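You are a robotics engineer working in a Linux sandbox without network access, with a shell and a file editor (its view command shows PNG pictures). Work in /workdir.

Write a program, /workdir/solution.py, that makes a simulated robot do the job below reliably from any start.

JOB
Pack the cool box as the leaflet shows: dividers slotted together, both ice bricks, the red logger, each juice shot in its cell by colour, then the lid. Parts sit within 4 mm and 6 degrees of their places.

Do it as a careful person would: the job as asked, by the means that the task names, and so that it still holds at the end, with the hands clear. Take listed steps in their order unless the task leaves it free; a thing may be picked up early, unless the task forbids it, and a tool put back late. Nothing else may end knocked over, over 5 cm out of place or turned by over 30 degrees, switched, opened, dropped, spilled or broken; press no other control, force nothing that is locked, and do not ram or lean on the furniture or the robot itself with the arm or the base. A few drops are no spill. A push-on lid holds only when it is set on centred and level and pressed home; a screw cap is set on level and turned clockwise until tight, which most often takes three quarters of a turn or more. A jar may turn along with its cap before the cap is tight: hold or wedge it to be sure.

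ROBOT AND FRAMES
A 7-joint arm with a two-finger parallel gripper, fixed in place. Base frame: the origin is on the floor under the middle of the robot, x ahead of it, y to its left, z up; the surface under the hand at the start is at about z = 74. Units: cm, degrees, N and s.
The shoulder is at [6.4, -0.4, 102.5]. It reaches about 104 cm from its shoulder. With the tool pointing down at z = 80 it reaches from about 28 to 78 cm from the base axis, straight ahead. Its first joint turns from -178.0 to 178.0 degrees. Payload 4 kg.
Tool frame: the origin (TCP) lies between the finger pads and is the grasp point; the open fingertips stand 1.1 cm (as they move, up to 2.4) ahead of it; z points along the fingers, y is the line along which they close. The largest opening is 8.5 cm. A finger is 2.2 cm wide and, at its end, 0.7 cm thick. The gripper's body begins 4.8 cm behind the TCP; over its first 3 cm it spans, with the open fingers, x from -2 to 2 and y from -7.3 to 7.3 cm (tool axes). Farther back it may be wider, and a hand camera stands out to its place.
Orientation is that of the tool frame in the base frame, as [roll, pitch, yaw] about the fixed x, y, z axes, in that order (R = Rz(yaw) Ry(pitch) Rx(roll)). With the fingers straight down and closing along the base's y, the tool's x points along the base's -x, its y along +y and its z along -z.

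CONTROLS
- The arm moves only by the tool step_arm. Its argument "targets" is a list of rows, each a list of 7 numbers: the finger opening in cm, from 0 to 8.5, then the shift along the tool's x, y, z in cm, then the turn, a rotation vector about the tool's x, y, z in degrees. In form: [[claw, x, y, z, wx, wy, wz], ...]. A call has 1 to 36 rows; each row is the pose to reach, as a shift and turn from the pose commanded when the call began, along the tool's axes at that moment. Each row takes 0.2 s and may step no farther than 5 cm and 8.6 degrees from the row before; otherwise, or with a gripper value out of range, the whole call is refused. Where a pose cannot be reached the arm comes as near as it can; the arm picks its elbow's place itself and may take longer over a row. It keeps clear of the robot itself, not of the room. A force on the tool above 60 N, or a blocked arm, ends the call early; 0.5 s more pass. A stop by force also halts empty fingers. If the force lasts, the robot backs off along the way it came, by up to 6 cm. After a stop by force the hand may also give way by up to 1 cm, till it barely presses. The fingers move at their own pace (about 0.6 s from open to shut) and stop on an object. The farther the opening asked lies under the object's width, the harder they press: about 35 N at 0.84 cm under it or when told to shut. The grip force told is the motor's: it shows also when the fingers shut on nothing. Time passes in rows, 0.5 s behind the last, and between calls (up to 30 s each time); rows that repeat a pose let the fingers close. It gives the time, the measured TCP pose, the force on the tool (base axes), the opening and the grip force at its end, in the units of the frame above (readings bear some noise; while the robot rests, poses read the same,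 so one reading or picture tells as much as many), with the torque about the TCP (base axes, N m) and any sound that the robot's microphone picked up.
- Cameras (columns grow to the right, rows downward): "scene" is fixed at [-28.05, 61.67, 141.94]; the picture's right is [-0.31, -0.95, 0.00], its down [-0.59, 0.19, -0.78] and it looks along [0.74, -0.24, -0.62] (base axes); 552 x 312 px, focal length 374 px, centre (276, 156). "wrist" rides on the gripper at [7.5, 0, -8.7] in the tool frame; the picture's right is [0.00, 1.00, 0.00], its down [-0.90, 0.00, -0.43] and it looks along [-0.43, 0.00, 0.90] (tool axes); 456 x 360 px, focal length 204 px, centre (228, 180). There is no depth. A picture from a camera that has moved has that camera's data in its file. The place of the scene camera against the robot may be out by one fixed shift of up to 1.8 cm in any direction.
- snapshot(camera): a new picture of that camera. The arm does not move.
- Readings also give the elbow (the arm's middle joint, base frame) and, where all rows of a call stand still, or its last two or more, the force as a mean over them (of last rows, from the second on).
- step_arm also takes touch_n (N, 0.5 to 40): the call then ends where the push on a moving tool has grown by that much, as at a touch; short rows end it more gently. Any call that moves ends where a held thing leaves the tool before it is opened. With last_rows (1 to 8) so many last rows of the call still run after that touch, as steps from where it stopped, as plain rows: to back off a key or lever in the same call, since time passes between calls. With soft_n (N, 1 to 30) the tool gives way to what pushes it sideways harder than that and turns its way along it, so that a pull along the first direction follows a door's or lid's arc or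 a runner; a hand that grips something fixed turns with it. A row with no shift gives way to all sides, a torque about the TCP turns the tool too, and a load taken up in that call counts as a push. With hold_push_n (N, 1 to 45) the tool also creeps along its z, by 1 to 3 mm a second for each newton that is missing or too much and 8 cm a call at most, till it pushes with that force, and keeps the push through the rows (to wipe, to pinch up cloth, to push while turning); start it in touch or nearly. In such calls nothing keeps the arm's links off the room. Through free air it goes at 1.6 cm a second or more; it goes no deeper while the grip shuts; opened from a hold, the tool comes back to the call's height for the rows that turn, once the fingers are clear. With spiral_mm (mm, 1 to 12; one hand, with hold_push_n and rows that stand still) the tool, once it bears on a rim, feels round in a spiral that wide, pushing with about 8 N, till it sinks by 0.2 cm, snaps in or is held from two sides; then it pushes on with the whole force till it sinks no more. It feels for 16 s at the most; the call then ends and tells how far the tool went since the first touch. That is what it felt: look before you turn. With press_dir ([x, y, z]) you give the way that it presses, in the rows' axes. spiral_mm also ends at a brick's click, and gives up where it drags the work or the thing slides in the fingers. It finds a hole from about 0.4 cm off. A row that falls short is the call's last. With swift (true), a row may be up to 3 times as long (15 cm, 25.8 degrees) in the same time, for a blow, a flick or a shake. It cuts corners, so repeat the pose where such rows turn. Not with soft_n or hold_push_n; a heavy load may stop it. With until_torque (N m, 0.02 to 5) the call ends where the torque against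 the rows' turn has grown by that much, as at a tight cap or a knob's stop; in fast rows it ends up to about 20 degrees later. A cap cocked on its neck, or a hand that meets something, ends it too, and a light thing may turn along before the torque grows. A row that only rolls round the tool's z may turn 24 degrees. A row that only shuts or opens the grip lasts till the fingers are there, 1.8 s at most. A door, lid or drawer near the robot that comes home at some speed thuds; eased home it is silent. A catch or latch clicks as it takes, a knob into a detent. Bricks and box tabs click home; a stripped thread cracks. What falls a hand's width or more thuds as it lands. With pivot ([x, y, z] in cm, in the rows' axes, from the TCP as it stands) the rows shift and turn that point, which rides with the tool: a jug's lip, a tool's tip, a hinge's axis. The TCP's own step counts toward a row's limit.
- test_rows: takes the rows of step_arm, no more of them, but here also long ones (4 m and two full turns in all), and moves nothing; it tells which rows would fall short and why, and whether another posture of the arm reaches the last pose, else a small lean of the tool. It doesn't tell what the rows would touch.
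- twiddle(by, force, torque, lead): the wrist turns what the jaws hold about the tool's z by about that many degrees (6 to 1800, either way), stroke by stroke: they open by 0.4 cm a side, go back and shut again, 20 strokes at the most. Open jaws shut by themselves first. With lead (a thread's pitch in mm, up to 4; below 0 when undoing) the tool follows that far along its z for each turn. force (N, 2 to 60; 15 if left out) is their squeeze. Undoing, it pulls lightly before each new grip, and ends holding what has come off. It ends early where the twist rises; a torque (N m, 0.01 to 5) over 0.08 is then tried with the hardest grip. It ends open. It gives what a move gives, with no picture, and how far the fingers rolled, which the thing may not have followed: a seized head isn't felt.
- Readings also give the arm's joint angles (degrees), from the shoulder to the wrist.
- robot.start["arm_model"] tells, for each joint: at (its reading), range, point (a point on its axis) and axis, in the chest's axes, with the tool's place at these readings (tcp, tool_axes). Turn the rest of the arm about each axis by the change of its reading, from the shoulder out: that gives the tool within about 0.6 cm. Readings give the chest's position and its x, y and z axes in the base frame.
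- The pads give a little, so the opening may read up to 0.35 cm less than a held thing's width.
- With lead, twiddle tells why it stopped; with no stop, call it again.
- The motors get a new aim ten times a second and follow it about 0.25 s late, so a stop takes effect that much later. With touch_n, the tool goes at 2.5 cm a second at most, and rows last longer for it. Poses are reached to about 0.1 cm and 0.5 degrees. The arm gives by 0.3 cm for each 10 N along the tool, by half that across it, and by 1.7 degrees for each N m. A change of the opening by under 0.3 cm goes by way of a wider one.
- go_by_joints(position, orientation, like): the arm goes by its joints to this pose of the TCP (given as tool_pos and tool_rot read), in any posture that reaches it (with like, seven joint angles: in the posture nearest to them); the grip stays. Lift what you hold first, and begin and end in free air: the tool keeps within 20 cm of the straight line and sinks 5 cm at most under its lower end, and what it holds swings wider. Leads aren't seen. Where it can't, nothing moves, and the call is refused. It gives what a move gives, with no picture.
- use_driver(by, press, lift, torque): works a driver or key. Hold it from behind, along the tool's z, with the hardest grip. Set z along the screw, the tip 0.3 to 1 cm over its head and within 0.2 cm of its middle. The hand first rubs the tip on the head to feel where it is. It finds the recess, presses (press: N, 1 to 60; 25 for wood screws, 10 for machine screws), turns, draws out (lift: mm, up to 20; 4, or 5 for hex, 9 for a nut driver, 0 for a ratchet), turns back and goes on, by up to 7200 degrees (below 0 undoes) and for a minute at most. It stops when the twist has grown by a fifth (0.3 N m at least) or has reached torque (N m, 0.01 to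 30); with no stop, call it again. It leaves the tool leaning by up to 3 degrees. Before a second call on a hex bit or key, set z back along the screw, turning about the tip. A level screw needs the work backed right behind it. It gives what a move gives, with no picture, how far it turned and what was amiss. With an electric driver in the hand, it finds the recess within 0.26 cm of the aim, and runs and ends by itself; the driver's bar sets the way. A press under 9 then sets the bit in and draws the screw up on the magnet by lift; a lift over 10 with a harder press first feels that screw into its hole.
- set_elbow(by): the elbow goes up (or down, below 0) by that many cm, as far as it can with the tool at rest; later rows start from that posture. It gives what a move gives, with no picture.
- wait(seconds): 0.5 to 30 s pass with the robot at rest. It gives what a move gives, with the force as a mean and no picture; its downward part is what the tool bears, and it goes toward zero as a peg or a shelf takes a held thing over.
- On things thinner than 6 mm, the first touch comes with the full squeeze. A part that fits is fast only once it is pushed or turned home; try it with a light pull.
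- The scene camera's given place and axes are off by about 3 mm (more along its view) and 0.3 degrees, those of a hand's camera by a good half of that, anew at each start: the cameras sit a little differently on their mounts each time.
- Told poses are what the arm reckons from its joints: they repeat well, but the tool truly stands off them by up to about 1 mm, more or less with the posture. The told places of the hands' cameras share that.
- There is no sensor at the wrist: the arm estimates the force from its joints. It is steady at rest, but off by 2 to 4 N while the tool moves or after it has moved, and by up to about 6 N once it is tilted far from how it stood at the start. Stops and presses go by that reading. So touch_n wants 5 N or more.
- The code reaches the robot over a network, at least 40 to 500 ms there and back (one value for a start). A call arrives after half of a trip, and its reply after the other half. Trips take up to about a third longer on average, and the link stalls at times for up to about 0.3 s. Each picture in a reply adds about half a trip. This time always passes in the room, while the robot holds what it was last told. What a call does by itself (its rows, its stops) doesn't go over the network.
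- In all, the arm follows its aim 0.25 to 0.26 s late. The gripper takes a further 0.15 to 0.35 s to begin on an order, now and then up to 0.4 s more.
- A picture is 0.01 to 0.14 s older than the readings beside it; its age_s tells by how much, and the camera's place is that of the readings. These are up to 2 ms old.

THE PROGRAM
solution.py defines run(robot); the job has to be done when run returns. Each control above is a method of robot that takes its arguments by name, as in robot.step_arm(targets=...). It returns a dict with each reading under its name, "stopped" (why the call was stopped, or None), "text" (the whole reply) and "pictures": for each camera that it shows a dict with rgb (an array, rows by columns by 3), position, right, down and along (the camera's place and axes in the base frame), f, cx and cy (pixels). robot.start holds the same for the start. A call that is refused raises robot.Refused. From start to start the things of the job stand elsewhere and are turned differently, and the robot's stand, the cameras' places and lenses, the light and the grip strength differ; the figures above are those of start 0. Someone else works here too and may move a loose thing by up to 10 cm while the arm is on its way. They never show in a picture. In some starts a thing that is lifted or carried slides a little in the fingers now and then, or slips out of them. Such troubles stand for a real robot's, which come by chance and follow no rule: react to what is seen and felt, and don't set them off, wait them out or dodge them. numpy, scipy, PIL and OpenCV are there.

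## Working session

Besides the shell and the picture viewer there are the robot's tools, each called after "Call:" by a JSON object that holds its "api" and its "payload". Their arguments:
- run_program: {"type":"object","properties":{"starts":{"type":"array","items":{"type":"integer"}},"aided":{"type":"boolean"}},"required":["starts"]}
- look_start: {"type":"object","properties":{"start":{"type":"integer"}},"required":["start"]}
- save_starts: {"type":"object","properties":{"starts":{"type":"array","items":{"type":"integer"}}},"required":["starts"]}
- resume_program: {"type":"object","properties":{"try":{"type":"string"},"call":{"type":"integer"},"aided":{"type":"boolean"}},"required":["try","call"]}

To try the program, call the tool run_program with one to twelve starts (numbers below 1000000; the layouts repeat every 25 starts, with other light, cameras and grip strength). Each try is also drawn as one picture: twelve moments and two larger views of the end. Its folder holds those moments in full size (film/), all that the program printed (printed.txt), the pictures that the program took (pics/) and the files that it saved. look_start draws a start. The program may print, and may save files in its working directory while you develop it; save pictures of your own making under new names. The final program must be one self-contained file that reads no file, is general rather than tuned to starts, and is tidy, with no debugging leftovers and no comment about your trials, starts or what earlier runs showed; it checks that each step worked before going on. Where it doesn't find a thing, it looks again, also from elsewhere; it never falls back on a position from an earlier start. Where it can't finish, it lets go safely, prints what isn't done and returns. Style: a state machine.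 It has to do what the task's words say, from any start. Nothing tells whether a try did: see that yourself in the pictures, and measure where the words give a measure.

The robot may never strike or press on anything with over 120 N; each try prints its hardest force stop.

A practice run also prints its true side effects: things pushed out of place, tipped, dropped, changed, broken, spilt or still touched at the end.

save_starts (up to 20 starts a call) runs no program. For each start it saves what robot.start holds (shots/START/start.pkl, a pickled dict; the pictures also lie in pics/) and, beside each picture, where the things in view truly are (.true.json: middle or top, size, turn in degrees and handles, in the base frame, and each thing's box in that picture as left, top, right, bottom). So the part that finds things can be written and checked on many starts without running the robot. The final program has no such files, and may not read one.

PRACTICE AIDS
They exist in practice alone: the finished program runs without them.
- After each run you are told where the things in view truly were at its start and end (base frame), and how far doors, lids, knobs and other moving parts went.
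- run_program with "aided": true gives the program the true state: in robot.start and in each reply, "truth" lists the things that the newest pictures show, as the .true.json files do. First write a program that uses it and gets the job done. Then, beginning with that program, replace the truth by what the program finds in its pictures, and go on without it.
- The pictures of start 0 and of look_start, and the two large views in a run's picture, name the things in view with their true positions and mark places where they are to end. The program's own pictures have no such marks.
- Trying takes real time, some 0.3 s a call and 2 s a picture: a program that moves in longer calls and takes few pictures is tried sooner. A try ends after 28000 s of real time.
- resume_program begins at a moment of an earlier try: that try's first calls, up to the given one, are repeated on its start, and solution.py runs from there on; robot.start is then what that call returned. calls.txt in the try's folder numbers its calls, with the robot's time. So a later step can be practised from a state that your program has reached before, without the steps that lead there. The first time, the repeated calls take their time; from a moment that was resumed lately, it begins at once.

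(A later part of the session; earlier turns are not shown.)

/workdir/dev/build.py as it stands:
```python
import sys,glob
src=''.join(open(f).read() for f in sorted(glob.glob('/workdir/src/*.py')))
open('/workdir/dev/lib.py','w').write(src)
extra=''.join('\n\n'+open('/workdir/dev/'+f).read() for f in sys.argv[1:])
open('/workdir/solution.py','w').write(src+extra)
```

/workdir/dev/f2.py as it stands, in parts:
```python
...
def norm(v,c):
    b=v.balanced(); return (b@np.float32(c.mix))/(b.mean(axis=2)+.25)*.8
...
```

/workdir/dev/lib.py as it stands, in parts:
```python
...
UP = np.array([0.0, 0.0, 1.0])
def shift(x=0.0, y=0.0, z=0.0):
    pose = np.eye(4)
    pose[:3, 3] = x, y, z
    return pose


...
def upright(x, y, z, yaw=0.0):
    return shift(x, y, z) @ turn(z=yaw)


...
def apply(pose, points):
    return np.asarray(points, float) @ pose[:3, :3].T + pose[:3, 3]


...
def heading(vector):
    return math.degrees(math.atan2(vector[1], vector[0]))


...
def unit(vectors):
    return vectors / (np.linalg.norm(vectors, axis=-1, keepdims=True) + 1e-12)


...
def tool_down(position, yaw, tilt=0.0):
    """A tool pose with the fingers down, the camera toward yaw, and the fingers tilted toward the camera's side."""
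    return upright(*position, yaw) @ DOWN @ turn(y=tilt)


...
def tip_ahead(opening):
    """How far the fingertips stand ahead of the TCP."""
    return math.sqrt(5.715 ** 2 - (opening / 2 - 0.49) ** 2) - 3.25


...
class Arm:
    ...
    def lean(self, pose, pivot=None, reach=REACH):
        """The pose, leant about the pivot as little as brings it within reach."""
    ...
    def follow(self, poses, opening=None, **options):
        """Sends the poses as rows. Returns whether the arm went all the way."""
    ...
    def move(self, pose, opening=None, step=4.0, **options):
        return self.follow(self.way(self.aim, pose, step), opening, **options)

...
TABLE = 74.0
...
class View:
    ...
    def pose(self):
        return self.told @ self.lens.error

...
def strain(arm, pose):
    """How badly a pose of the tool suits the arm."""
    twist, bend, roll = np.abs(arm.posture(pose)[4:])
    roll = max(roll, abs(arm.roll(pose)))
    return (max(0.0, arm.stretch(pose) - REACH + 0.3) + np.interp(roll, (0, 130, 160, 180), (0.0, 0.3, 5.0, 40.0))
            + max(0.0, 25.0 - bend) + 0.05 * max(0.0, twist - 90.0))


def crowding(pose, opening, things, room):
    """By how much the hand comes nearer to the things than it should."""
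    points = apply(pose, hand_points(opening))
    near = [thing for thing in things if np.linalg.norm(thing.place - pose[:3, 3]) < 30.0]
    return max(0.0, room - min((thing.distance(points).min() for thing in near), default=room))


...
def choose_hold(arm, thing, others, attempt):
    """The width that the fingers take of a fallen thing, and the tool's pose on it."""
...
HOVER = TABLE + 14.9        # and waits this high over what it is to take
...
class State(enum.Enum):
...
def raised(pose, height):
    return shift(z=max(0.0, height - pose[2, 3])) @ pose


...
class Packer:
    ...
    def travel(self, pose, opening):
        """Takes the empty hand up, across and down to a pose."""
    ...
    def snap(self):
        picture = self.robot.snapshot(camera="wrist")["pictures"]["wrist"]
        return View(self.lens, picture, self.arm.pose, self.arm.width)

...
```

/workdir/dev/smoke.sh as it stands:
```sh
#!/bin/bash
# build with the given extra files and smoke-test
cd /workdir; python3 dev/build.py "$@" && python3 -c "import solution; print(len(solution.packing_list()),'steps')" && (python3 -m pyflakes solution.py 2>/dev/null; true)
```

```bash
cd /workdir && cat src/g_job.py
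```

```text
# ------------------------------------------------------------------ the state machine

CLEAR = TABLE + 18.5        # the empty hand travels with its TCP this high
HOVER = TABLE + 14.9        # and waits this high over what it is to take
CARRIED = TABLE + 14.6      # a carried thing travels with its lowest corner this high
LIKELY, SURE = 0.25, 0.33   # the least score of a search that is worth a closer look, and that is believed
TRIES = 12                  # so many setbacks are borne in one step


class State(enum.Enum):
    SURVEY = enum.auto()
    CHOOSE = enum.auto()
    LOCATE = enum.auto()
    AIM = enum.auto()
    PICK = enum.auto()
    CARRY = enum.auto()
    ALIGN = enum.auto()
    INSERT = enum.auto()
    LEVEL = enum.auto()
    RELEASE = enum.auto()
    CHECK = enum.auto()
    RESEAT = enum.auto()
    INSPECT = enum.auto()
    TAKE_UP = enum.auto()
    SET_UP = enum.auto()
    SIDLE = enum.auto()
    PUT_BACK = enum.auto()
    FINISH = enum.auto()
    END = enum.auto()


def raised(pose, height):
    return shift(z=max(0.0, height - pose[2, 3])) @ pose


def facing_pocket(views, box):
    """The box's frame, turned so that the logger's dark pocket lies at -x."""
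    def brightness(pose, x, z):
        points = apply(pose, [[(x, y, z - RIM) for y in np.linspace(-1.2, 1.2, 5)]])
        return sum(np.log(sample(view.rgb.mean(axis=2), view.project(points)) + 5).mean() for view in views)

    poses = box.pose, box.pose @ turn(z=180.0)
    return Thing(BOX, max(poses, key=lambda pose: brightness(pose, -7.8, 7.5) - brightness(pose, -8.8, 6.6)), box.score)


class Packer:
    """Each state is the method of its name; it returns the state that comes next."""

    def __init__(self, robot):
        self.robot, self.arm, self.lens = robot, Arm(robot), Lens()
        self.steps = packing_list()
        self.box = None
        self.things = []        # what stands outside the box
        self.thing = None       # the one in work, as it stood
        self.views = []         # the latest views of it
        self.planned = None     # the tool's pose in that thing's frame, as chosen
        self.grasp = None       # and as measured
        self.width = 0.0        # of the thing between the fingers
        self.tries = 0          # setbacks in this step
        self.catches = 0        # how often the held thing caught on its way in

    def run(self):
        state = State.SURVEY
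        while state is not State.END:
            state = self.enter(state)

    def enter(self, state):
        try:
            return getattr(self, state.name.lower())()
        except self.robot.Refused as refusal:
            print("A call was refused:", refusal)
            if state is State.FINISH:
                return State.END
            self.tries += 1
            return State.FINISH if self.tries > TRIES + 1 else State.PUT_BACK if self.holds() else State.SURVEY

    def again(self, state):
        """Counts a setback. Returns the given state while tries are left, and the way out after that."""
        self.tries += 1
        if self.tries <= TRIES:
            return state
        return State.PUT_BACK if self.holds() else State.FINISH

    def seek(self):
        """The state in which to look for a thing that the fingers missed or lost."""
        if (np.abs(apply(inverse(self.box.pose) @ self.arm.pose, pads(0.0))[:2]) < INNER).all():
            return self.again(State.CHECK)
        return self.again(State.INSPECT if self.tries % 2 or self.on_rim else State.LOCATE)

    @property
    def step(self):
        return self.steps[0]

    @property
    def kinds(self):
        return dict.fromkeys(step.kind for step in self.steps)

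    @property
    def due(self):
        """The steps that may come now: the juice shots go in any order."""
        return list(itertools.takewhile(lambda step: step.kind.round, self.steps)) or [self.step]

    @property
    def on_rim(self):
        return self.thing.middle[2] > TABLE + RIM - 1.5

    def known(self, kind):
        return [thing for thing in self.things if thing.kind is kind]

    # ---- moving and looking

    def travel(self, pose, opening):
        """Takes the empty hand up, across and down to a pose."""
        arm = self.arm
        if arm.aim[2, 3] < CLEAR - 0.5:
            arm.move(raised(arm.aim, CLEAR))
        over = arm.lean(raised(pose, CLEAR))
        if arm.cramped():
            arm.unwind(raised(over, CLEAR + 10.0))
        return arm.follow(arm.way(arm.aim, over) + arm.way(over, pose), opening)

    def hover(self, thing, opening):
        self.travel(self.arm.lean(raised(thing.pose @ shift(z=5.0) @ self.planned, HOVER)), opening)

    def snap(self):
        picture = self.robot.snapshot(camera="wrist")["pictures"]["wrist"]
        return View(self.lens, picture, self.arm.pose, self.arm.width)

    def look_from(self, x, y, height=28.5, roll=0.0, tilt=20.0):
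        place = np.array([x, y, TABLE + height])
        pose = tool_down(place, heading(place - self.arm.shoulder) + roll, tilt) @ shift(*-CAMERA_AT)
        self.travel(self.arm.lean(pose, place), OPEN)
        return self.snap()

    def ahead(self, bearing, distance):
        return apply(upright(*self.arm.shoulder, bearing), [distance, 0.0, 0.0])

    def scan(self, views, middle, spread):
        """Adds views from high up, by their bearings, till they cover this fan. Each new try looks from other places."""
        now = heading(self.arm.aim[:3, 3] - self.arm.shoulder)
        bearings = [bearing for bearing in range(-96 + 12 * (self.tries % 2), 97, 24)
                    if abs(bearing - middle) <= spread and bearing not in views]
        for bearing in sorted(bearings, reverse=now > middle):
            x, y, _ = self.ahead(bearing, (47.0, 56.0, 51.0)[self.tries % 3])
            views[bearing] = self.look_from(x, y, 50.0, tilt=CAMERA_TILT)

    def follow_box(self, views):
        """Measures the box anew, also if it was moved. Returns whether it was seen."""
        box = fit(views, self.box, [0.4, 0.4, 0, 0, 0, 1.5], reaches=(7.0, 4.0, 2.5, 1.5, 1.5))
        if box.score < 0.75:
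            yaw = yaw_of(box.pose)
            found = search(views, BOX, self.box.place, 14.0, 0.25, (yaw - 60.0, yaw + 60.0))
            box = max([box] + [fit(views, other, [0.4, 0.4, 0, 0, 0, 1.5]) for other in found], key=lambda box: box.score)
        if box.score > 0.55:
            self.box = box
        return box.score > 0.55

    def forget(self, kind, centre, span):
        self.things = [thing for thing in self.things if thing.kind is not kind or np.abs(thing.place - centre)[:2].max() > span]

    def note(self, views, kind, centre, span, cell, least):
        """Replaces what was known of the things of a kind within a square."""
        self.forget(kind, centre, span - 3.0)
        avoid = [self.box] + (self.known(LONG_CARD) if kind is SHORT_CARD else [])
        wanted = sum(step.kind.name == kind.name for step in self.steps)
        found = [thing for thing in search(views, kind, centre, span, cell, most=wanted, avoid=avoid)
                 if thing.score > least * (1.5 if kind is LID else 1.0)]
        self.things = [thing for thing in self.things if thing.kind is not kind or not any(map(thing.overlaps, found))] + found
        return found

    def find_packed(self, diagonal):
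        """The thing of this step as it is seen in the box from the two ends of a diagonal, or None."""
        step = self.step
        spots = apply(self.box.pose, [step.place[:3, 3] / 2 + [4.5 * side, 4.5 * side * diagonal, 0.0] for side in (1, -1)])
        views = [self.look_from(x, y, 35.0 if step.kind is LID else 31.0) for x, y, _ in spots]
        if step.kind is not LID:
            self.follow_box(views)
        place = self.box.pose @ step.place
        yaw, span = yaw_of(place), 3.0 if step.kind is LID else 1.0
        seat = place[2, 3] - step.kind.height - step.kind.foot[0] - TABLE
        found = [thing for rise in (0.0, 0.8, 1.6, 3.0, 4.5, 6.0)
                 for thing in search(views, step.kind, place[:3, 3], span, 0.12, (yaw - 9.0, yaw + 9.0), seat + rise)]
        best = max(found, key=lambda thing: thing.score, default=None)
        if not best or best.score < SURE:
            return None
        if step.kind.round:
            best.pose = upright(*best.place, yaw)
        return fit(views, best, [0.3, 0.3, 0.5, 0, 0, 0.0 if step.kind.round else 3.0], reaches=(2.5, 1.5, 1.5))

    # ---- carrying

    def holds(self):
        arm = self.arm
        return arm.opening < arm.width and arm.squeeze > 1.0 and abs(arm.width - self.width) < (0.2 if self.width < 1.0 else 0.45)

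    @property
    def held(self):
        """The pose of the thing in the fingers."""
        return self.arm.pose @ inverse(self.grasp)

    @property
    def route(self):
        """The step's route; the lid's begins beside the box, on the robot's side."""
        side = math.copysign(1.0, apply(inverse(self.box.pose), self.arm.shoulder)[1]) if self.step.kind is LID else 1.0
        return np.array(self.step.route) * [1.0, side, 1.0]

    def tool_for(self, pose, pivot_height=0.0):
        """The tool's pose that brings the held thing to a pose, leaning it if the arm needs that."""
        return self.arm.lean(pose @ self.grasp, apply(pose, [0.0, 0.0, pivot_height - self.step.kind.height]))

    def over_all(self, tool):
        """The tool's pose, lifted till the hand and the held thing clear everything."""
        points = np.concatenate([hand_points(OPEN), apply(inverse(self.grasp), self.step.kind.corners)])
        for _ in range(3):
            tool = self.arm.lean(tool)
            tool = shift(z=max(0.0, CARRIED - apply(tool, points)[:, 2].min())) @ tool
        return tool

    def bring(self, tool):
        """Lifts the held thing straight up, and takes it across and down to where the tool has this pose."""
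        arm = self.arm
        start = arm.aim @ inverse(self.grasp)
        rise = max(0.0, CARRIED + self.step.kind.height - start[2, 3])
        lift = [self.tool_for(shift(z=z) @ start) for z in (0.4, 1.2, *np.arange(2.5, 30.0, 2.5)) if z < rise]
        lift.append(self.tool_for(shift(z=rise) @ start))
        across = [self.over_all(pose) for pose in arm.line(lift[-1], self.over_all(tool), 3.0)]
        return arm.follow(lift + across + arm.way(across[-1], tool))

    def set_on(self, pose, force):
        """Lowers the held thing slowly onto what is under it at about this pose."""
        heights = np.arange(self.held[2, 3] - pose[2, 3], -1.5, -0.33)
        self.arm.follow([self.tool_for(shift(z=z) @ pose) for z in heights], touch_n=force)

    def on_route(self, offset):
        """The tool's pose that holds the thing at this offset from its place."""
        x, y, yaw = self.step.nudges[self.catches]
        pose = self.box.pose @ shift(x, y) @ shift(*offset) @ self.step.place @ turn(z=yaw)
        return self.tool_for(pose, max(0.0, self.step.gate - offset[2]))

    def height_left(self):
        return self.held[2, 3] - (self.box.pose @ self.step.place)[2, 3]

    def measure_grasp(self, view):
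        """Finds how the thing lies in the fingers."""
        kind = self.step.kind
        thing = Thing(kind, self.held)
        frame = thing.pose @ upright(*apply(self.grasp, pads(view.opening)), swing_and_yaw(self.grasp)[1])
        spreads, contours = np.array(self.step.play), kind.contours + kind.held
        near = fit([view], thing, spreads, frame, contours=contours)
        far = fit([view], thing, 2 * spreads, frame, (16.0, 10.0, 6.0, 4.0, 2.5, 1.5, 1.5), contours)
        best = far if far.score > near.score + 0.15 else near
        if best.score > 0.4:
            self.grasp = inverse(best.pose) @ view.tool

    def sees_box(self, view):
        """Measures the box past the held thing."""
        view.hide(apply(self.held, self.step.kind.corners), 4)
        return self.follow_box([view])

    def let_go(self):
        arm = self.arm
        thing = Thing(self.step.kind, arm.aim @ inverse(self.grasp))
        arm.grip(self.step.loose + self.width - self.step.width)
        arm.move(shift(*3.5 * (UP if thing.lies else thing.pose[:3, 2])) @ arm.aim, step=1.2)

    # ---- the states

    def survey(self):
        """Finds the box and all that is still to be packed."""
        views = {}
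        bearing = heading((self.box.place if self.box else self.arm.aim[:3, 3]) - self.arm.shoulder)
        for spread in (36.0, 60.0, 96.0):
            self.scan(views, bearing, spread)
            if not self.box:
                self.lens.balance(views.values())
                calibrate(self.lens, list(views.values()))
            boxes = search(list(views.values()), BOX, self.ahead(bearing, 20.0), 75.0, 0.4)
            if boxes and boxes[0].score > 0.45:
                break
        else:
            return self.again(State.SURVEY)
        box = boxes[0]
        self.scan(views, heading(box.place - self.arm.shoulder), 58.0 if self.tries < 2 else 76.0)
        views = list(views.values())
        close = [self.look_from(*box.place[:2], 32.0, roll) for roll in ((0.0,) if self.box else (75.0, 0.0, -75.0))]
        box = fit(close, box, [0.5, 0.5, 0, 0, 0, 2.0], reaches=(7.0, 4.0, 2.5, 1.5))
        if not self.box:
            self.box = facing_pocket(close, calibrate(self.lens, views + close, box))
        else:
            self.box = Thing(BOX, box.pose @ turn(z=180.0 * (gap(box.pose, self.box.pose)[1] > 90.0)), box.score)
        self.things = []
        for kind in [*self.kinds, *([self.step.kind.lying] if self.tries and self.step.kind.gaps else [])]:
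            self.note(views, kind, self.box.place, 55.0, 0.25, LIKELY)
        return State.CHOOSE

    def choose(self):
        """Takes up the next step of the leaflet, with the thing that was seen best; what has fallen over comes last."""
        if not self.steps:
            return State.FINISH
        self.steps[:len(self.due)] = sorted(self.due, key=lambda step: not self.known(step.kind))
        things = self.known(self.step.kind) or self.known(self.step.kind.lying)
        if not things:
            return self.again(State.SURVEY)
        self.thing = max(things, key=lambda thing: thing.score)
        return State.LOCATE if self.thing.kind is self.step.kind else State.INSPECT

    def locate(self):
        """Looks at the thing from straight above, following it if it was moved."""
        for _ in range(3):
            expected = self.thing.place
            self.views = [self.look_from(*expected[:2])]
            found = self.note(self.views, self.step.kind, expected, 14.0, 0.16, SURE)
            if not found:
                break
            self.thing = min(found, key=lambda thing: np.linalg.norm(thing.place - expected))
            if np.linalg.norm(self.thing.place - expected) < 2.5:
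                return State.AIM
        return self.again(State.INSPECT)

    def aim(self):
        """Brings the hand over the thing and measures it from there."""
        self.forget(self.step.kind, self.thing.place, 1.5)
        _, yaw, self.planned = choose_grasp(self.arm, self.step, self.thing, self.step.opening, self.box, self.things)
        thing = Thing(self.step.kind, self.thing.pose @ turn(z=yaw))
        self.hover(thing, OPEN)
        view = self.snap()
        spreads = [0.5, 0.5, thing.kind.foot[1], 0, 0, 0.0 if thing.kind.round else 4.0]
        self.thing = fit([*self.views, view], thing, spreads, reaches=(7.0, 4.0, 2.5, 1.5, 1.5))
        if fit([view], self.thing, [0.05, 0.05, 0, 0, 0, 0.3], reaches=(1.5,)).score < 0.25:
            return self.seek()
        self.arm.grip(self.step.opening)
        return State.PICK

    def pick(self):
        """Goes down round the thing, feeling for anything in the way, and grips it."""
        arm, opening, start = self.arm, self.arm.opening, self.arm.aim
        self.width = self.step.width
        tips = [0.0, 0.0, tip_ahead(self.width)]
        target = self.thing.pose @ self.planned
        target = arm.lean(target, apply(target, tips))
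        near = shift(*self.thing.pose[:3, 2] * (1.0 - apply(self.planned, tips)[2])) @ target
        if arm.follow(arm.way(arm.aim, near, 1.0), touch_n=12.0):
            trim = 0.7 * (apply(near, tips) - apply(arm.pose, tips))
            arm.follow(arm.way(arm.aim, shift(*trim) @ target, 0.45), touch_n=9.0)
        if gap(arm.pose, target)[0] < 0.6:
            arm.grip(0.0)
        if not self.holds():
            arm.grip(opening)
            arm.move(start, step=1.5)
            return self.seek()
        miss = inverse(self.thing.pose @ self.planned) @ arm.pose
        x, _, z = apply(miss, tips) - tips
        self.grasp = self.planned @ shift(x, 0.0, z) @ turn_about(tips, [0.0, rotation_vector(miss)[1], 0.0])
        self.catches = 0
        return State.CARRY

    def carry(self):
        """Takes the thing to the beginning of its route."""
        arrived = self.bring(self.on_route(self.route[0]))
        if not self.holds():
            return self.seek()
        return State.ALIGN if arrived else self.again(State.CARRY)

    def align(self):
        """Measures the thing in the fingers and the box under it in one picture."""
        view, before = self.snap(), self.box
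        self.measure_grasp(view)
        if not self.sees_box(view):
            self.arm.move(shift(z=15.0) @ self.arm.aim)
            return self.again(State.CARRY) if self.sees_box(self.snap()) else State.PUT_BACK
        moved, turned = gap(before.pose, self.box.pose)
        if self.step.kind is LID and moved < 0.8 and turned < 3.0:
            self.box = before   # the little that shows beside the lid only tells that the box has stayed
        return self.again(State.CARRY) if moved > 1.5 else State.INSERT

    def insert(self):
        """Lowers the thing gently along its route; where it catches, it goes back up for another try."""
        arm, step, route = self.arm, self.step, self.route
        bottom = apply(inverse(self.grasp), [0.0, 0.0, -step.kind.height])
        arm.move(self.on_route(route[0]))
        for start, end in zip(route, route[1:]):
            trim = np.clip(apply(arm.aim, bottom) - apply(arm.pose, bottom), -0.2, 0.2) * [0.7, 0.7, 0.0]
            offsets = np.linspace(start, end, math.ceil(np.linalg.norm(end - start) / 0.33) + 1)[1:]
            if not arm.follow([shift(*trim) @ self.on_route(offset) for offset in offsets], touch_n=7.5):
                break
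        left = self.height_left()
        if self.holds() and left < step.seated:
            return State.RELEASE
        if self.holds():
            arm.follow([self.on_route(offset) for offset in route[::-1] if offset[2] > min(left + 0.3, route[0, 2] - 0.1)])
        if not self.holds():
            return self.seek()
        if self.catches + 1 == len(step.nudges):
            return State.PUT_BACK
        self.catches += 1
        return State.LEVEL if step.kind.card else State.ALIGN

    def level(self):
        """Presses a divider's edge on the rim, which sets it square: the camera sees it edge on and can't tell its slant."""
        arm, step = self.arm, self.step
        wall = apply(step.place, [0.0, 1.0, 0.0]) - step.place[:3, 3]
        rests = [self.box.pose @ upright(*(side * wall * WALLS)[:2], step.kind.height, yaw_of(step.place)) for side in (1, -1)]
        rest = min(rests, key=lambda pose: strain(arm, pose @ self.grasp))
        arm.move(shift(z=3.0) @ arm.aim)
        arm.move(self.tool_for(shift(z=4.0) @ rest))
        self.set_on(rest, 12.0)
        tool = arm.press(10.0)
        held = tool @ inverse(self.grasp)
        held = held @ turn_about(apply(self.grasp, pads(step.width)), [0.0, math.degrees(math.asin(held[2, 0])), 0.0])
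        sunk = apply(held, [0.0, 0.0, -step.kind.height])[2] - self.box.place[2]
        if abs(sunk) < 2.0:
            self.grasp = inverse(held @ shift(z=-sunk)) @ tool
        return State.CARRY

    def release(self):
        if self.step.kind is LID:
            self.arm.press(20.0)
        self.let_go()
        return State.CHECK

    def check(self):
        """Looks whether the thing sits in its place."""
        thing = self.find_packed(1.0) or self.find_packed(-1.0)
        if not thing:
            return self.again(State.SURVEY)
        self.thing = thing
        miss = inverse(self.box.pose @ self.step.place) @ thing.pose
        beside, over = np.array(self.step.limits) * (1.0 if self.tries < 2 else 1.25)
        if math.hypot(*miss[:2, 3]) > beside or miss[2, 3] > over or abs(yaw_of(miss)) > 5.0:
            return self.again(State.RESEAT)
        self.steps.pop(0)
        self.tries = 0
        return State.CHOOSE

    def reseat(self):
        """Brings the hand over a thing that sits badly in the box, to take it out and set it in anew."""
        self.hover(self.thing, self.step.loose)
        return State.PICK

    def inspect(self):
        """Looks all round a thing that isn't as it should be, to tell how it stands or lies."""
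        kind, centre, on_rim = self.step.kind, self.thing.middle, self.on_rim
        spots = apply(upright(*centre, heading(centre - self.arm.shoulder)), [(-9, 0, 0), (0, 9, 0), (4, 0, 0), (0, -9, 0)])
        self.views = [self.look_from(x, y, max(28.5, self.thing.place[2] - TABLE + 20.0)) for x, y, _ in spots]
        for other in self.kinds:
            self.note(self.views, other, centre, 14.0, 0.2, SURE)
        thing = find_askew(self.views, kind, centre, np.array([-1.2, 0.0, 1.2]) + RIM * on_rim, [] if on_rim else [self.box])
        if not on_rim and (not thing or thing.lies):
            self.forget(kind, centre, 9.0)
            if thing and any(self.known(step.kind) for step in self.due):
                return self.again(State.CHOOSE)
        self.forget(kind.lying, centre, 9.0)
        if not thing:
            return self.again(State.CHOOSE)
        self.thing = thing
        if not thing.lies:
            return State.AIM
        return State.SIDLE if on_rim and kind.card else State.TAKE_UP

    def take_up(self):
        """Takes hold of a fallen thing. A divider is held by its edges, and so only just firmly enough."""
        arm = self.arm
        self.follow_box([self.look_from(*self.box.place[:2], 32.0)])
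        self.width, target = choose_hold(arm, self.thing, [self.box, *self.things], self.tries)
        self.travel(arm.lean(raised(target, HOVER)), self.width + 1.1)
        arm.move(target, step=0.45, touch_n=7.0)
        if gap(arm.pose, target)[0] < 1.5:
            for opening in self.width - np.array([0.15, 0.3, 0.45]) if self.step.kind.card else [0.0]:
                if arm.follow([arm.aim] * 3, opening) and arm.squeeze > 3.5:
                    break
        if not self.holds():
            arm.grip(self.width + 1.1)
            return self.again(State.INSPECT)
        self.grasp = inverse(self.thing.pose) @ arm.pose
        return State.SET_UP

    def set_up(self):
        """Puts the fallen thing on the box's rim, where the fingers can take it by its top."""
        rest = choose_rest(self.arm, self.step, self.grasp, self.box, self.things)
        arrived = self.bring(self.tool_for(shift(z=3.0) @ rest))
        if not self.holds():
            return self.again(State.INSPECT)
        if not arrived:
            return State.PUT_BACK
        self.set_on(rest, 6.0)
        self.let_go()
        self.thing = Thing(self.step.kind, rest)
        self.arm.move(raised(self.arm.aim, rest[2, 3] + 12.0))
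        return State.INSPECT

    def sidle(self):
        """Brings the hand from the side to the top edge of a divider that lies on the rim."""
        thing = tipped(self.thing)
        _, yaw, self.planned = choose_grasp(self.arm, self.step, thing, WIDE, self.box, self.things)
        self.thing = Thing(thing.kind, thing.pose @ turn(z=yaw))
        self.hover(self.thing, WIDE)
        return State.PICK

    def put_back(self):
        """Sets the held thing down where it stood."""
        self.bring(self.over_all(self.tool_for(self.thing.pose)))
        self.set_on(self.thing.pose, 7.5)
        self.let_go()
        self.tries += 3
        return self.again(State.SURVEY)

    def finish(self):
        """Tells how the job stands and takes the hand clear."""
        if self.steps:
            print("Not done:", ", ".join(step.kind.name for step in self.steps))
        else:
            print("The cool box is packed and shut.")
        self.arm.move(raised(self.arm.aim, TABLE + 32.0))
        return State.END


def run(robot):
    Packer(robot).run()
```

```bash
cd /workdir && cat dev/log.py && cat dev/inj5.py && cat dev/sh.py && ls runs | tail -5 && ls runs/030_start221 && tail -60 runs/030_start221/log.txt
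```

```text
# ---- dev logging
import pickle,time,traceback,os
np.set_printoptions(precision=2,suppress=True,linewidth=200)
_NAMES={'cool box':BOX,'lid':LID,'long':LONG_CARD,'short':SHORT_CARD,'brick':BRICK,'logger':LOGGER,'orange':SHOTS[ORANGE],'green':SHOTS[GREEN],'purple':SHOTS[PURPLE]}
def _kind(n):
    for k,v in _NAMES.items():
        if k in n: return v
def _pack(t): return t and (t.kind.name,t.pose,t.score,t.kind is not _kind(t.kind.name))
def _unpack(t): return t and Thing(_kind(t[0]).lying if t[3:] and t[3] else _kind(t[0]),t[1],t[2])
RESUME=None; STOP=16
def tilt_of(pose): return math.degrees(math.acos(min(1.0, abs(pose[2, 2]))))
def inject(p,state,k,S): return state
def run(robot):
    log=open('log.txt','w'); recs=[]; cps=[]; S=dict(n=0,truth=[],state='',known=[])
    def P(*x): print(*x,file=log,flush=True)
    def both(*x): P(*x); print(*x)
    old=RESUME and pickle.load(open(f'/workdir/runs/{RESUME[0]}/data.pkl','rb'))
    class Spy:
        start={**old['start'],**robot.start} if old else robot.start; Refused=robot.Refused
        def __getattr__(self,name):
            def call(**k):
                S['n']+=1; r=getattr(robot,name)(**k)
                if name=='snapshot':
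                    S['truth']=r.get('truth',[]); a=p.arm
                    recs.append(dict(call=S['n'],name=S['state'],step=idx(),pic={k:v for k,v in r['pictures']['wrist'].items() if k!='rgb'},pose=a.pose,aim=a.aim,width=a.width,truth=S['truth'],grasp=p.grasp,box=p.box and p.box.pose,thing=p.thing and p.thing.pose,error=p.lens.error,white=p.lens.white))
                else:
                    S['t']=r['t']; S['last']={k:v for k,v in r.items() if k not in('pictures','truth')}
                    if r['stopped'] or r.get('sound') or np.linalg.norm(r['force'])>12:
                        P('    call',S['n'],(r['stopped'] or '')[:60],np.array(r['force']),r['grip_width'],r.get('sound') or '')
                    S['fmax']=max(S.get('fmax',0),np.linalg.norm(r['force']))
                extra=set(r)-{'stopped','text','t','tool_pos','tool_rot','force','ft_torque','grip_width','finger_force','joint angles','elbow','chest position','chest axes','truth','pictures','mean force',"joints allow a turn about the tool's z of"}
                extra={k for k in extra if not k.startswith('stop')}
                if extra and name!='snapshot': P('    extra',S['n'],{k:r[k] for k in extra}); notes.append(f'X{S["n"]}:'+str(sorted(extra))[2:14])
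                return r
            return call
    def vs_truth(t,frame=None):
        c=apply(t.pose,[0,0,-t.kind.height/2]); T=[u for u in S['truth'] if _kind(u['name']) is t.kind]
        if not T: return ''
        u=min(T,key=lambda u:np.linalg.norm(c-u['centre'])); R=(t.pose if frame is None else frame)[:3,:3]
        return f"err{R.T@(c-u['centre'])} yaw{0 if t.kind.round else wrap(yaw_of(t.pose)-u['yaw'],180):.1f} tilt{tilt_of(t.pose):.1f}/{u['tilt']}"
    g=globals(); fit0,search0=g['fit'],g['search']
    def fit1(views,thing,*a,**k):
        r=fit0(views,thing,*a,**k); d=inverse(thing.pose)@r.pose
        P(f'      fit {r.kind.name[:9]} {r.score:.2f} d{d[:3,3]}{rotation_vector(d)}',vs_truth(r)); return r
    def search1(views,kind,*a,**k):
        r=search0(views,kind,*a,**k); P(f'      search {kind.name[:9]}',*[f'{t.score:.2f}{t.place[:2]}' for t in r]); return r
    g['fit'],g['search']=fit1,search1
    hl=Packer.height_left
    def hl1(self): S['left']=hl(self); return S['left']
    Packer.height_left=hl1
    notes=[]; state=State.SURVEY; t0=time.time()
    if old:
        c=[c for c in old['cps'] if c['call']==RESUME[1]][-1]; Spy.start={**Spy.start,**c['last']}
    p=Packer(Spy()); ALL=S['all']=list(p.steps)
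    def idx(): return ALL.index(p.steps[0]) if p.steps else 16
    if old:
        state=State[c['state']]; p.steps=[ALL[i] for i in c['steps']] if 'steps' in c else p.steps[c['step']:]; p.width=c.get('width',p.step.width); p.box,p.thing=_unpack(c['box']),_unpack(c['thing']); p.things=[p.thing if t is c['thing'] or np.array_equal(t[1],c['thing'][1]) else _unpack(t) for t in c['things']]
        p.planned,p.grasp,p.tries,p.catches,p.lens.error,p.lens.white,p.arm.aim,p.arm.opening=c['rest']; S['n']=c['call']
    try:
        while state is not State.END:
            st=p.steps[0] if p.steps else None; k=idx(); n0=S['n']
            if k>STOP: break
            cps.append(dict(call=n0,state=state.name,step=k,steps=[ALL.index(s) for s in p.steps],width=p.width,box=_pack(p.box),thing=_pack(p.thing),things=[_pack(t) for t in p.things],last=S.get('last',{}),rest=(p.planned,p.grasp,p.tries,p.catches,p.lens.error,p.lens.white,p.arm.aim,p.arm.opening)))
            state=inject(p,state,k,S); st=p.steps[0] if p.steps else None; k=idx(); S['state']=state.name.lower()
            P(f"{state.name} {k} {st.kind.name if st else ''} call {n0} t {S.get('t')}")
            exp=p.thing and p.thing.place
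            new=p.enter(state)
            if state is State.LOCATE and new is State.AIM and np.linalg.norm(p.thing.place-exp)>1.5: notes.append(f'{k}:moved{np.linalg.norm(p.thing.place-exp):.0f}')
            if state is State.INSPECT:
                S['true']=None; P('    inspect ->',new.name,p.thing.middle,round(p.thing.score,2),'angle',round(math.degrees(math.acos(min(1,p.thing.pose[2,2])))),vs_truth(p.thing))
            if state is State.TAKE_UP: P('    take',round(p.width,2),p.arm.width,p.arm.squeeze,p.arm.force,'tool tilt',round(tilt_of(p.arm.pose)))
            if state in(State.SET_UP,State.SIDLE): P('    joints',p.arm.joints,'tool tilt',round(tilt_of(p.arm.pose)))
            if state in(State.AIM,State.RESEAT):
                T=[u for u in S['truth'] if _kind(u['name']) is st.kind and np.linalg.norm((u['centre']-p.thing.place)[:2])<1.5]; S['true']=T and T[0]
            if state is State.PICK and S.get('true'): S['rel']=apply(inverse(p.arm.pose),S['true']['centre']); S['up']=p.arm.pose[2,:3].copy()
            elif state is State.PICK: S['rel']=None
            if state is State.ALIGN and S.get('rel') is not None:
                c=apply(p.arm.pose,S['rel']); T=[u for u in S['truth'] if _kind(u['name']) is st.kind and np.linalg.norm(u['centre']-c)<3]
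                if T:
                    d=(p.arm.pose@turn(y=-tilt_of(p.grasp))@DOWN)[:3,:3].T@(T[0]['centre']-c); dt=T[0]['tilt']-math.degrees(math.acos(min(1,(p.arm.pose[:3,:3]@S['up'])[2]))); P('    slide',d,round(dt,1))
                    if np.linalg.norm(d)>.3 or abs(dt)>2.5: notes.append(f'{k}:slid{np.linalg.norm(d):.1f}/{dt:.0f}')
                    S['rel']=apply(inverse(p.arm.pose),T[0]['centre'])
            B=[u for u in S['truth'] if 'cool box' in u['name']]
            if B and p.box: B=upright(*B[0]['centre'][:2],85.4,yaw_of(p.box.pose)+wrap(B[0]['yaw']-yaw_of(p.box.pose),180))
            else: B=None
            if state is State.CHECK and len(p.steps)==1 and k<15 and B is not None:
                worst=[]
                for j,q in enumerate(packing_list()[:15]):
                    Q=B@q.place; c=apply(Q,[0,0,-q.kind.height/2]); T=[u for u in S['truth'] if _kind(u['name']) is q.kind and np.linalg.norm(u['centre']-c)<2]
                    if T:
                        d=B[:3,:3].T@(T[0]['centre']-c); a=0 if q.kind.round else wrap(T[0]['yaw']-yaw_of(Q),180); P('    final',j,d,round(a),T[0]['tilt']); worst.append((round(float(np.linalg.norm(d)),2),max(abs(round(a)),T[0]['tilt']),j))
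                notes.append(f'final n{len(worst)} pos{max(worst)} ang{max(worst,key=lambda w:w[1])}')
            if state is State.PICK and new is State.CARRY: P('    width',p.arm.width,'tilt',round(tilt_of(p.grasp)),'roll',round(p.arm.roll(p.arm.pose)),'lean',round(tilt_of(p.held),1))
            if state is State.ALIGN: P('    held',vs_truth(Thing(st.kind,p.held),p.box.pose),'w',p.arm.width)
            if state is State.INSERT:
                P(f'    left {S["left"]:.2f}',p.arm.force,'lean',round(tilt_of(p.held),1))
                if new is not State.RELEASE: notes.append(f'{k}:catch{S["left"]:.1f}')
            if state is State.CHECK:
                m=inverse(p.box.pose@st.place)@p.thing.pose; P('    seen',k,m[:3,3],round(yaw_of(m),1))
                if B is not None: P('    placed',vs_truth(Thing(st.kind,B@st.place),B))
            if S.get('lost') and S['truth'] and state in(State.LOCATE,State.CHECK):
                T=min([u for u in S['truth'] if _kind(u['name']) is st.kind] or [None],key=lambda u:u and np.linalg.norm(u['centre']-S['lost'][0])); notes.append(T and f"(now {np.linalg.norm((T['centre']-S['lost'][0])[:2]):.1f} off, tilt {T['tilt']})"); S['lost']=None
            if state is State.CARRY and not p.holds(): S['lost']=[p.thing.place]
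            nxt={State.SURVEY:State.CHOOSE,State.LOCATE:State.AIM,State.AIM:State.PICK,State.PICK:State.CARRY,State.CARRY:State.ALIGN,State.ALIGN:State.INSERT,State.RELEASE:State.CHECK,State.CHECK:State.CHOOSE}
            if nxt.get(state,new) is not new or new in(State.SURVEY,State.PUT_BACK,State.INSPECT) or state is State.INSPECT: notes.append(f'{k}:{state.name}>{new.name}@{S["n"]}')
            state=new
    except Exception:
        both(traceback.format_exc()[-700:])
    finally:
        both('notes',*[n for n in notes if 'slid0' not in n][:45],'| t',S.get('t'),'calls',S['n'],'fmax',round(S.get('fmax',0)))
        pickle.dump(dict(start={k:v for k,v in Spy.start.items() if k!='pictures'},recs=recs,cps=cps),open('data.pkl','wb'))
import random
PLAN=[0,1,2,3]; DROPS={0:.4,1:.8,2:.8,3:1}; ROWS=(4,11)
def drop_in_carry(p,n):
    arm=p.arm; real=arm.robot
    class Once:
        Refused=real.Refused
        def step_arm(self,targets,**k):
            arm.robot=real
            rows=[[r[0] if i<n else p.step.width+1.0,*r[1:]] for i,r in enumerate(targets[:n+4])]
            r=real.step_arm(targets=rows,**k); return dict(r,stopped='dropped')
    arm.robot=Once(); p.bring(p.on_route(p.route[0])); arm.grip(0.0)
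def inject(p,state,k,S):
    if 'done' not in S:
        S['done']=set()
    while state is State.CHOOSE and p.steps and S['all'].index(p.step) not in PLAN: p.steps.pop(0)
    if p.steps: k=S['all'].index(p.step)
    if state is State.CARRY and k not in S['done'] and not RESUME:
        S['done'].add(k)
        if random.random()<DROPS.get(k,0):
            drop_in_carry(p,random.randint(*ROWS)); S['lost']=[p.thing.place]; return p.seek()
    return state
import sys,pickle,cv2,numpy as np,re,glob
# sh.py run regex cols scale [max] [skip]   (matches "call:step:state")
R=glob.glob(f'/workdir/runs/{sys.argv[1]}*')[0]; d=pickle.load(open(R+'/data.pkl','rb')); cols=int(sys.argv[3]); sc=float(sys.argv[4]); ims=[]
for i,r in enumerate(d['recs']):
    n=f"{r.get('call',i)}:{r.get('step','')}:{r['name']}"
    if re.search(sys.argv[2],n):
        im=r['pic']['rgb'][:,:,::-1] if 'rgb' in r['pic'] else cv2.imread(sorted(glob.glob(R+'/pics/*_wrist.png'),key=lambda f:int(f.split('/')[-1].split('_')[0]))[i+1])
        im=cv2.resize(im,None,fx=sc,fy=sc,interpolation=cv2.INTER_CUBIC if sc>1 else cv2.INTER_AREA).copy(); cv2.putText(im,n,(5,15),0,.5,(0,255,255),1); ims.append(im)
k=int(sys.argv[6]) if len(sys.argv)>6 else 0
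ims=ims[k:k+(int(sys.argv[5]) if len(sys.argv)>5 else 16)]
while len(ims)%cols: ims.append(ims[0]*0)
cv2.imwrite('/workdir/view/a.png',np.vstack([np.hstack(ims[i:i+cols]) for i in range(0,len(ims),cols)]))
029_start207
029_start221
030_start205
030_start207
030_start221
calls.txt
data.pkl
film
film.png
log.txt
pics
printed.txt
solution.py
      search orange ju
      search green jui
      search lid 0.24[61.65 30.34]
      search short div 0.21[47.85 26.54]
      search short div 0.18[48.65 26.14]
      search short div 0.20[48.85 26.14]
      fit short div 0.24 d[-0.05  0.14 -0.14][-0.   -0.    0.72] err[-0.12  1.89  0.86] yaw-0.4 tilt0.0/119
      fit short div 0.24 d[-0.19 -0.06  0.87][ 3.9  -2.28  1.55] err[-0.03  2.02  1.76] yaw0.4 tilt4.5/119
      fit short div 0.24 d[ 0.26  0.97 -1.33][-0.   -0.    4.77] err[-0.13  1.89  0.87] yaw-0.4 tilt0.0/119
      fit short div 0.41 d[ 0.32 -0.41  1.64][20.04  0.52  4.33] err[-0.15  2.86  3.25] yaw-0.8 tilt20.0/119
      fit short div 0.20 d[0.29 0.11 1.17][ 0.   -0.    4.55] err[-0.17  0.83  4.57] yaw-0.6 tilt0.0/119
      fit short div 0.24 d[0.28 0.1  1.18][7.05 0.06 4.52] err[-0.15  1.75  4.42] yaw-0.6 tilt7.0/119
      search short div 0.58[49.25 26.54]
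      search short div 0.57[49.45 26.54]
      search short div 0.54[49.65 26.54]
      fit short div 0.95 d[-0.03 -2.75 -0.76][30.07 -1.24  0.36] err[-0.04  0.12 -0.07] yaw-0.5 tilt59.9/119
      fit short div 0.95 d[-0.09  0.35 -0.07][-30.04  -1.25  -0.29] err[0.05 0.12 0.07] yaw-0.5 tilt60.0/119
      fit short div 0.95 d[-0.03 -1.55 -0.56][30.07 -1.22  0.39] err[-0.04  0.12 -0.07] yaw-0.5 tilt59.9/119
      fit short div 0.95 d[-0.08  1.55 -0.27][-30.06  -1.22  -0.39] err[0.04 0.12 0.07] yaw-0.5 tilt59.9/119
      fit short div 0.95 d[-0.05 -0.36 -0.36][30.06 -1.25  0.29] err[-0.05  0.12 -0.07] yaw-0.5 tilt59.9/119
      fit short div 0.95 d[-0.07  2.75 -0.47][-30.06  -1.24  -0.33] err[0.05 0.12 0.07] yaw-0.5 tilt59.9/119
    inspect -> TAKE_UP [49.6  26.55 75.56] 0.95 angle 120 err[0.05 0.12 0.07] yaw-0.5 tilt60.0/119
TAKE_UP 3 short divider call 362 t 697.5
      fit cool box 0.80 d[ 0.01  0.02 -0.  ][-0.    0.   -0.01] err[-0.07  0.   -0.  ] yaw0.0 tilt0.0/0
    take 5.92 7.07 0.1 [-0.8 -0.2  0.4] tool tilt 9
INSPECT 3 short divider call 369 t 721.0
      search short div 0.17[49.   26.15]
      search ice brick
      search logger 0.88[41.6  22.95]
      search purple ju
      search orange ju
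      search green jui
      search lid 0.25[61.6  30.35]
      search short div 0.18[48.2  26.75]
      search short div 0.17[49.   26.15]
      search short div 0.19[49.2  26.75]
      fit short div 0.26 d[-0.25  0.12 -0.21][-0.   -0.    1.89] err[-0.06  1.93  0.89] yaw0.8 tilt0.0/119
      fit short div 0.23 d[-0.33 -0.13  0.81][ 4.36 -1.6   2.59] err[0.01 2.05 1.77] yaw1.4 tilt4.6/119
      fit short div 0.28 d[ 0.28  0.95 -1.41][-0.   -0.    5.91] err[-0.06  1.92  0.89] yaw0.8 tilt0.0/119
      fit short div 0.48 d[ 0.41 -0.44  1.52][20.02  0.71  5.22] err[-0.05  2.87  3.22] yaw0.1 tilt20.0/119
      fit short div 0.20 d[-0.24  0.05  1.1 ][-0.  -0.   5.6] err[-0.07  0.88  4.6 ] yaw0.5 tilt0.0/119
      fit short div 0.23 d[-0.24  0.04  1.1 ][7.   0.3  5.36] err[-0.07  1.8   4.44] yaw0.2 tilt7.0/119
      search short div 0.58[49.6  26.75]
      search short div 0.56[49.8  26.55]
      search short div 0.52[50.   26.55]
      fit short div 0.94 d[-0.2 -2.7 -0.8][29.57 -1.92  0.69] err[ 0.03  0.06 -0.02] yaw0.2 tilt60.4/119
      fit short div 0.94 d[ 0.02  0.36 -0.01][-29.57  -1.9   -0.69] err[-0.03  0.06  0.02] yaw0.2 tilt60.4/119
      fit short div 0.94 d[-0.01 -1.51 -0.6 ][29.63 -1.91  0.72] err[ 0.03  0.06 -0.03] yaw0.2 tilt60.4/119
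      fit short div 0.94 d[-0.17  1.56 -0.22][-29.58  -1.91  -0.68] err[-0.03  0.06  0.02] yaw0.2 tilt60.4/119
      fit short div 0.94 d[ 0.14 -0.3  -0.4 ][29.6   1.27 -0.12] err[ 0.03  0.06 -0.03] yaw0.2 tilt60.4/119
      fit short div 0.95 d[-0.01  2.75 -0.41][-29.66   1.3    0.08] err[-0.03  0.06  0.02] yaw0.2 tilt60.3/119
    inspect -> TAKE_UP [49.99 26.63 75.54] 0.95 angle 120 err[-0.03  0.06  0.02] yaw0.2 tilt60.3/119
TAKE_UP 3 short divider call 381 t 735.5
      fit cool box 0.82 d[-0.02 -0.03 -0.  ][ 0.    0.   -0.01] err[-0.09 -0.02 -0.  ] yaw0.0 tilt0.0/0
    take 6.1 6.15 5.2 [1.3 0.  7.6] tool tilt 16
SET_UP 3 short divider call 387 t 757.1
    call 388 stopped in row 3: the held thing left the tool; the commande [-1.  -1.2  0.3] 5.95 
    joints [ 17.1  59.7 -24.9  69.3  13.7  68.3  50.3] tool tilt 16
FINISH 3 short divider call 388 t 758.5
notes X30:heard'] (now 9.4 off, tilt 14) 0:LOCATE>INSPECT@33 0:INSPECT>AIM@45 X97:heard'] 2:moved10 (now 12.0 off, tilt 0) 2:AIM>INSPECT@109 2:INSPECT>AIM@121 3:CHOOSE>SURVEY@140 3:CHOOSE>INSPECT@152 3:INSPECT>TAKE_UP@163 3:SET_UP>INSPECT@171 3:INSPECT>TAKE_UP@183 3:SET_UP>INSPECT@191 3:INSPECT>TAKE_UP@203 3:SET_UP>INSPECT@210 3:INSPECT>TAKE_UP@222 3:TAKE_UP>INSPECT@229 3:INSPECT>TAKE_UP@241 3:SET_UP>INSPECT@248 3:INSPECT>TAKE_UP@260 3:SET_UP>INSPECT@269 3:INSPECT>TAKE_UP@281 3:SET_UP>INSPECT@289 3:INSPECT>TAKE_UP@301 3:SET_UP>INSPECT@310 3:INSPECT>TAKE_UP@322 3:TAKE_UP>INSPECT@329 3:INSPECT>TAKE_UP@341 3:TAKE_UP>INSPECT@350 3:INSPECT>TAKE_UP@362 3:TAKE_UP>INSPECT@369 3:INSPECT>TAKE_UP@381 | t 761.0 calls 389 fmax 17
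```

```bash
cd /workdir && cat > dev/inj6.py <<'EOF'
RESUME=('030_start221',163); STOP=3
def tr(p,S,label):
    p.snap(); a=p.arm
    T=[u for u in S['truth'] if 'short' in u['name'] and u['centre'][2]<90]
    T=T and min(T,key=lambda u:np.linalg.norm(u['centre']-a.pose[:3,3]))
    t=tip_ahead(a.width); tips=apply(a.pose,[(0,s*(a.width/2+d),t) for s in (1,-1) for d in (0,.75)])
    print(label,'w',a.width,'sq',a.squeeze,'F',a.force,'tipz',tips[:,2]-74,'card',T and (np.array(T['centre']),T['tilt']),(a.stopped or '')[:30])
def inject(p,state,k,S):
    arm=p.arm
    print([ (u['name'],u['centre'],u.get('size'),u['yaw']) for u in (p.snap() and S['truth']) if 'rack' in u['name'] or 'stand' in u['name']], p.thing.pose)
    p.tries=1
    p.width,target=choose_hold(arm,p.thing,[p.box,*p.things],1)
    p.travel(arm.lean(raised(target,HOVER)),p.width+1.1)
    arm.move(target,step=.45,touch_n=7.0); tr(p,S,'down')
    for o in p.width-np.array([-.3,0,.15,.3]):
        arm.follow([arm.aim]*3,o); tr(p,S,f'close{o:.2f}')
        if arm.squeeze>3.5: break
    for i in range(6):
        arm.follow([shift(z=.15)@arm.aim]*2); tr(p,S,f'up{i}')
    return State.FINISH
EOF
dev/smoke.sh log.py inj6.py
```

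```text
16 steps
```

Call:
{"api": "resume_program", "payload": {"try": "030_start221", "call": 163, "aided": true}}

```text
start 221: the program ran to its end; ended at 334 s after 26 calls; force stops 0; side effects: none; picture: runs/031_start221/film.png
truly, at the start (base frame, cm): white cool box middle [58.4, 4.2, 79.7], turned -10.0 degrees; white foam lid middle [67.8, 31.3, 76.1], turned -82.0 degrees; long card divider middle [46.6, 27.8, 77.9], turned -91.0 degrees; short card divider middle [43.1, 33.6, 77.9], turned -91.0 degrees; short card divider middle [42.9, 22.2, 77.9], turned -91.0 degrees; short card divider middle [39.5, 33.7, 77.9], turned -91.0 degrees; red temperature logger middle [40.2, 23.0, 78.9], turned 75.0 degrees; blue ice brick middle [59.8, -20.2, 78.8], turned -90.0 degrees; blue ice brick middle [65.8, -20.2, 78.8], turned -90.0 degrees; orange juice shot middle [52.4, -17.4, 78.6], turned -90.0 degrees; green juice shot middle [40.0, -0.3, 78.2], turned -160.0 degrees; green juice shot middle [52.4, -23.0, 78.6], turned -16.0 degrees; orange juice shot middle [40.3, -33.7, 78.2], turned -17.0 degrees; purple juice shot middle [45.2, -17.4, 78.6], turned 58.0 degrees; orange juice shot middle [46.1, -25.1, 78.6], turned -40.0 degrees; orange juice shot middle [53.0, -10.5, 78.6], turned -102.0 degrees
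truly, at the end (base frame, cm): white cool box middle [58.8, 4.0, 79.7], turned -10.0 degrees; white foam lid middle [67.8, 31.3, 76.1], turned -82.0 degrees; long card divider middle [60.1, 3.7, 78.7], turned 170.0 degrees; short card divider middle [60.1, 3.7, 78.7], turned -100.0 degrees; short card divider middle [64.5, 3.0, 78.7], turned -100.0 degrees; short card divider middle [48.5, 26.7, 75.7], turned -91.0 degrees; red temperature logger middle [40.2, 23.0, 78.9], turned 75.0 degrees; blue ice brick middle [59.8, -20.2, 78.8], turned -90.0 degrees; blue ice brick middle [65.8, -20.2, 78.8], turned -90.0 degrees; orange juice shot middle [52.4, -17.4, 78.6], turned -90.0 degrees; green juice shot middle [40.0, -0.3, 78.2], turned -160.0 degrees; green juice shot middle [52.4, -23.0, 78.6], turned -16.0 degrees; orange juice shot middle [40.3, -33.7, 78.2], turned -17.0 degrees; purple juice shot middle [45.2, -17.4, 78.6], turned 58.0 degrees; orange juice shot middle [46.1, -25.1, 78.6], turned -40.0 degrees; orange juice shot middle [53.0, -10.5, 78.6], turned -102.0 degrees
[] [[-0.02 -0.53  0.85 50.85]
 [-1.    0.01 -0.02 26.62]
 [ 0.   -0.85 -0.53 73.99]
 [ 0.    0.    0.    1.  ]]
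down w 7.04 sq 0.3 F [-0.3 -2.8  1. ] tipz [0.15 0.01 1.46 1.59] card (array([48.3, 26.7, 75.8]), 122) stopped in row 30: the force o
close6.18 w 6.26 sq 0.5 F [ 1.3 -1.9  0. ] tipz [ 0.11 -0.03  1.24  1.37] card (array([48.3, 26.7, 75.7]), 122) 
close5.88 w 5.88 sq 1.2 F [ 1.2 -2.3  2.1] tipz [ 0.1  -0.03  1.15  1.29] card (array([48.3, 26.7, 75.8]), 122) 
close5.73 w 7.28 sq 0.5 F [ 1.3 -0.5  1.2] tipz [0.14 0.   1.49 1.63] card (array([48.3, 26.7, 75.7]), 121) 
close5.58 w 5.61 sq 0.1 F [-0.4 -1.1  0.5] tipz [0.56 0.43 1.51 1.63] card (array([48.5, 26.7, 75.7]), 120) stopped in row 3: the held thi
up0 w 5.61 sq 0.1 F [ 0.  -1.5 -1.7] tipz [0.78 0.65 1.73 1.86] card (array([48.5, 26.7, 75.7]), 120) 
up1 w 5.61 sq 0.1 F [-0.1 -0.8 -0.8] tipz [1.   0.87 1.95 2.08] card (array([48.5, 26.7, 75.7]), 120) 
up2 w 5.61 sq 0.0 F [ 0.2  0.6 -0.2] tipz [1.09 0.96 2.04 2.17] card (array([48.5, 26.7, 75.7]), 120) 
up3 w 5.61 sq 0.0 F [ 0.3 -0.4 -1.9] tipz [1.21 1.08 2.16 2.29] card (array([48.5, 26.7, 75.7]), 120) 
up4 w 5.61 sq 0.1 F [-0.7 -1.3 -1.3] tipz [1.39 1.26 2.34 2.47] card (array([48.5, 26.7, 75.7]), 120) 
up5 w 5.61 sq 0.1 F [ 0.8 -1.1  0. ] tipz [1.58 1.45 2.53 2.66] card (array([48.5, 26.7, 75.7]), 120) 
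Not done: short divider, ice brick, ice brick, logger, purple juice shot, orange juice shot, orange juice shot, purple juice shot, orange juice shot, green juice shot, green juice shot, orange juice shot, lid
notes | t 334.4 calls 189 fmax 3
```

```bash
cd /workdir && cat > dev/inj6.py <<'EOF'
RESUME=('030_start221',163); STOP=3
def tr(p,S,label):
    p.snap(); a=p.arm
    T=[u for u in S['truth'] if 'short' in u['name'] and u['centre'][2]<90]
    T=T and min(T,key=lambda u:np.linalg.norm(u['centre']-a.pose[:3,3]))
    t=tip_ahead(a.width); tips=apply(a.pose,[(0,s*(a.width/2+d),t) for s in (1,-1) for d in (0,.75)])
    print(label,'w',a.width,'sq',a.squeeze,'F',a.force,'tipz',tips[:,2]-74,'card',T and (np.array(T['centre']),T['tilt']),(a.stopped or '')[:30])
def inject(p,state,k,S):
    if 'x' in S: return state
    S['x']=1
    arm=p.arm; t=p.thing; kind=t.kind
    down=t.pose[:3,2]*-np.sign(t.pose[2,2]); low=t.middle+down*kind.height/2; inward=-unit(down*[1,1,0])
    h0=2.2/math.tan(math.asin(-down[2]))
    frame=upright(*low[:2],TABLE,heading(inward))
    opts=[frame@shift(x=-1.8)@tool_down([0,0,0],yaw)@shift(z=-tip_ahead(4.0)) for yaw in (0,180)]
    target=min(opts,key=lambda q:strain(arm,q)+10*crowding(q,4.0,[p.box,*p.things],.6))
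    print('h0',h0,[ (strain(arm,q),crowding(q,4.0,[p.box,*p.things],.6)) for q in opts])
    p.travel(arm.lean(raised(target,HOVER)),4.0)
    arm.move(shift(z=.1)@target,step=.45,touch_n=7.0); tr(p,S,'down')
    s=arm.aim
    for x,z in [(.7,0),(.7+(h0-2.4)/2,0),(.7+h0-2.4,0),(.7+h0-2.1,.5),(.7+h0-1.8,1.0),(.7+h0-1.5,1.5),(.7+h0-1.2,1.8),(h0-1.6,1.8)]:
        arm.move(shift(*(inward*x+UP*z))@s,step=.3,touch_n=7.0); tr(p,S,f'{x:.1f},{z}')
    return State.INSPECT
EOF
dev/smoke.sh log.py inj6.py
```

```text
16 steps
```

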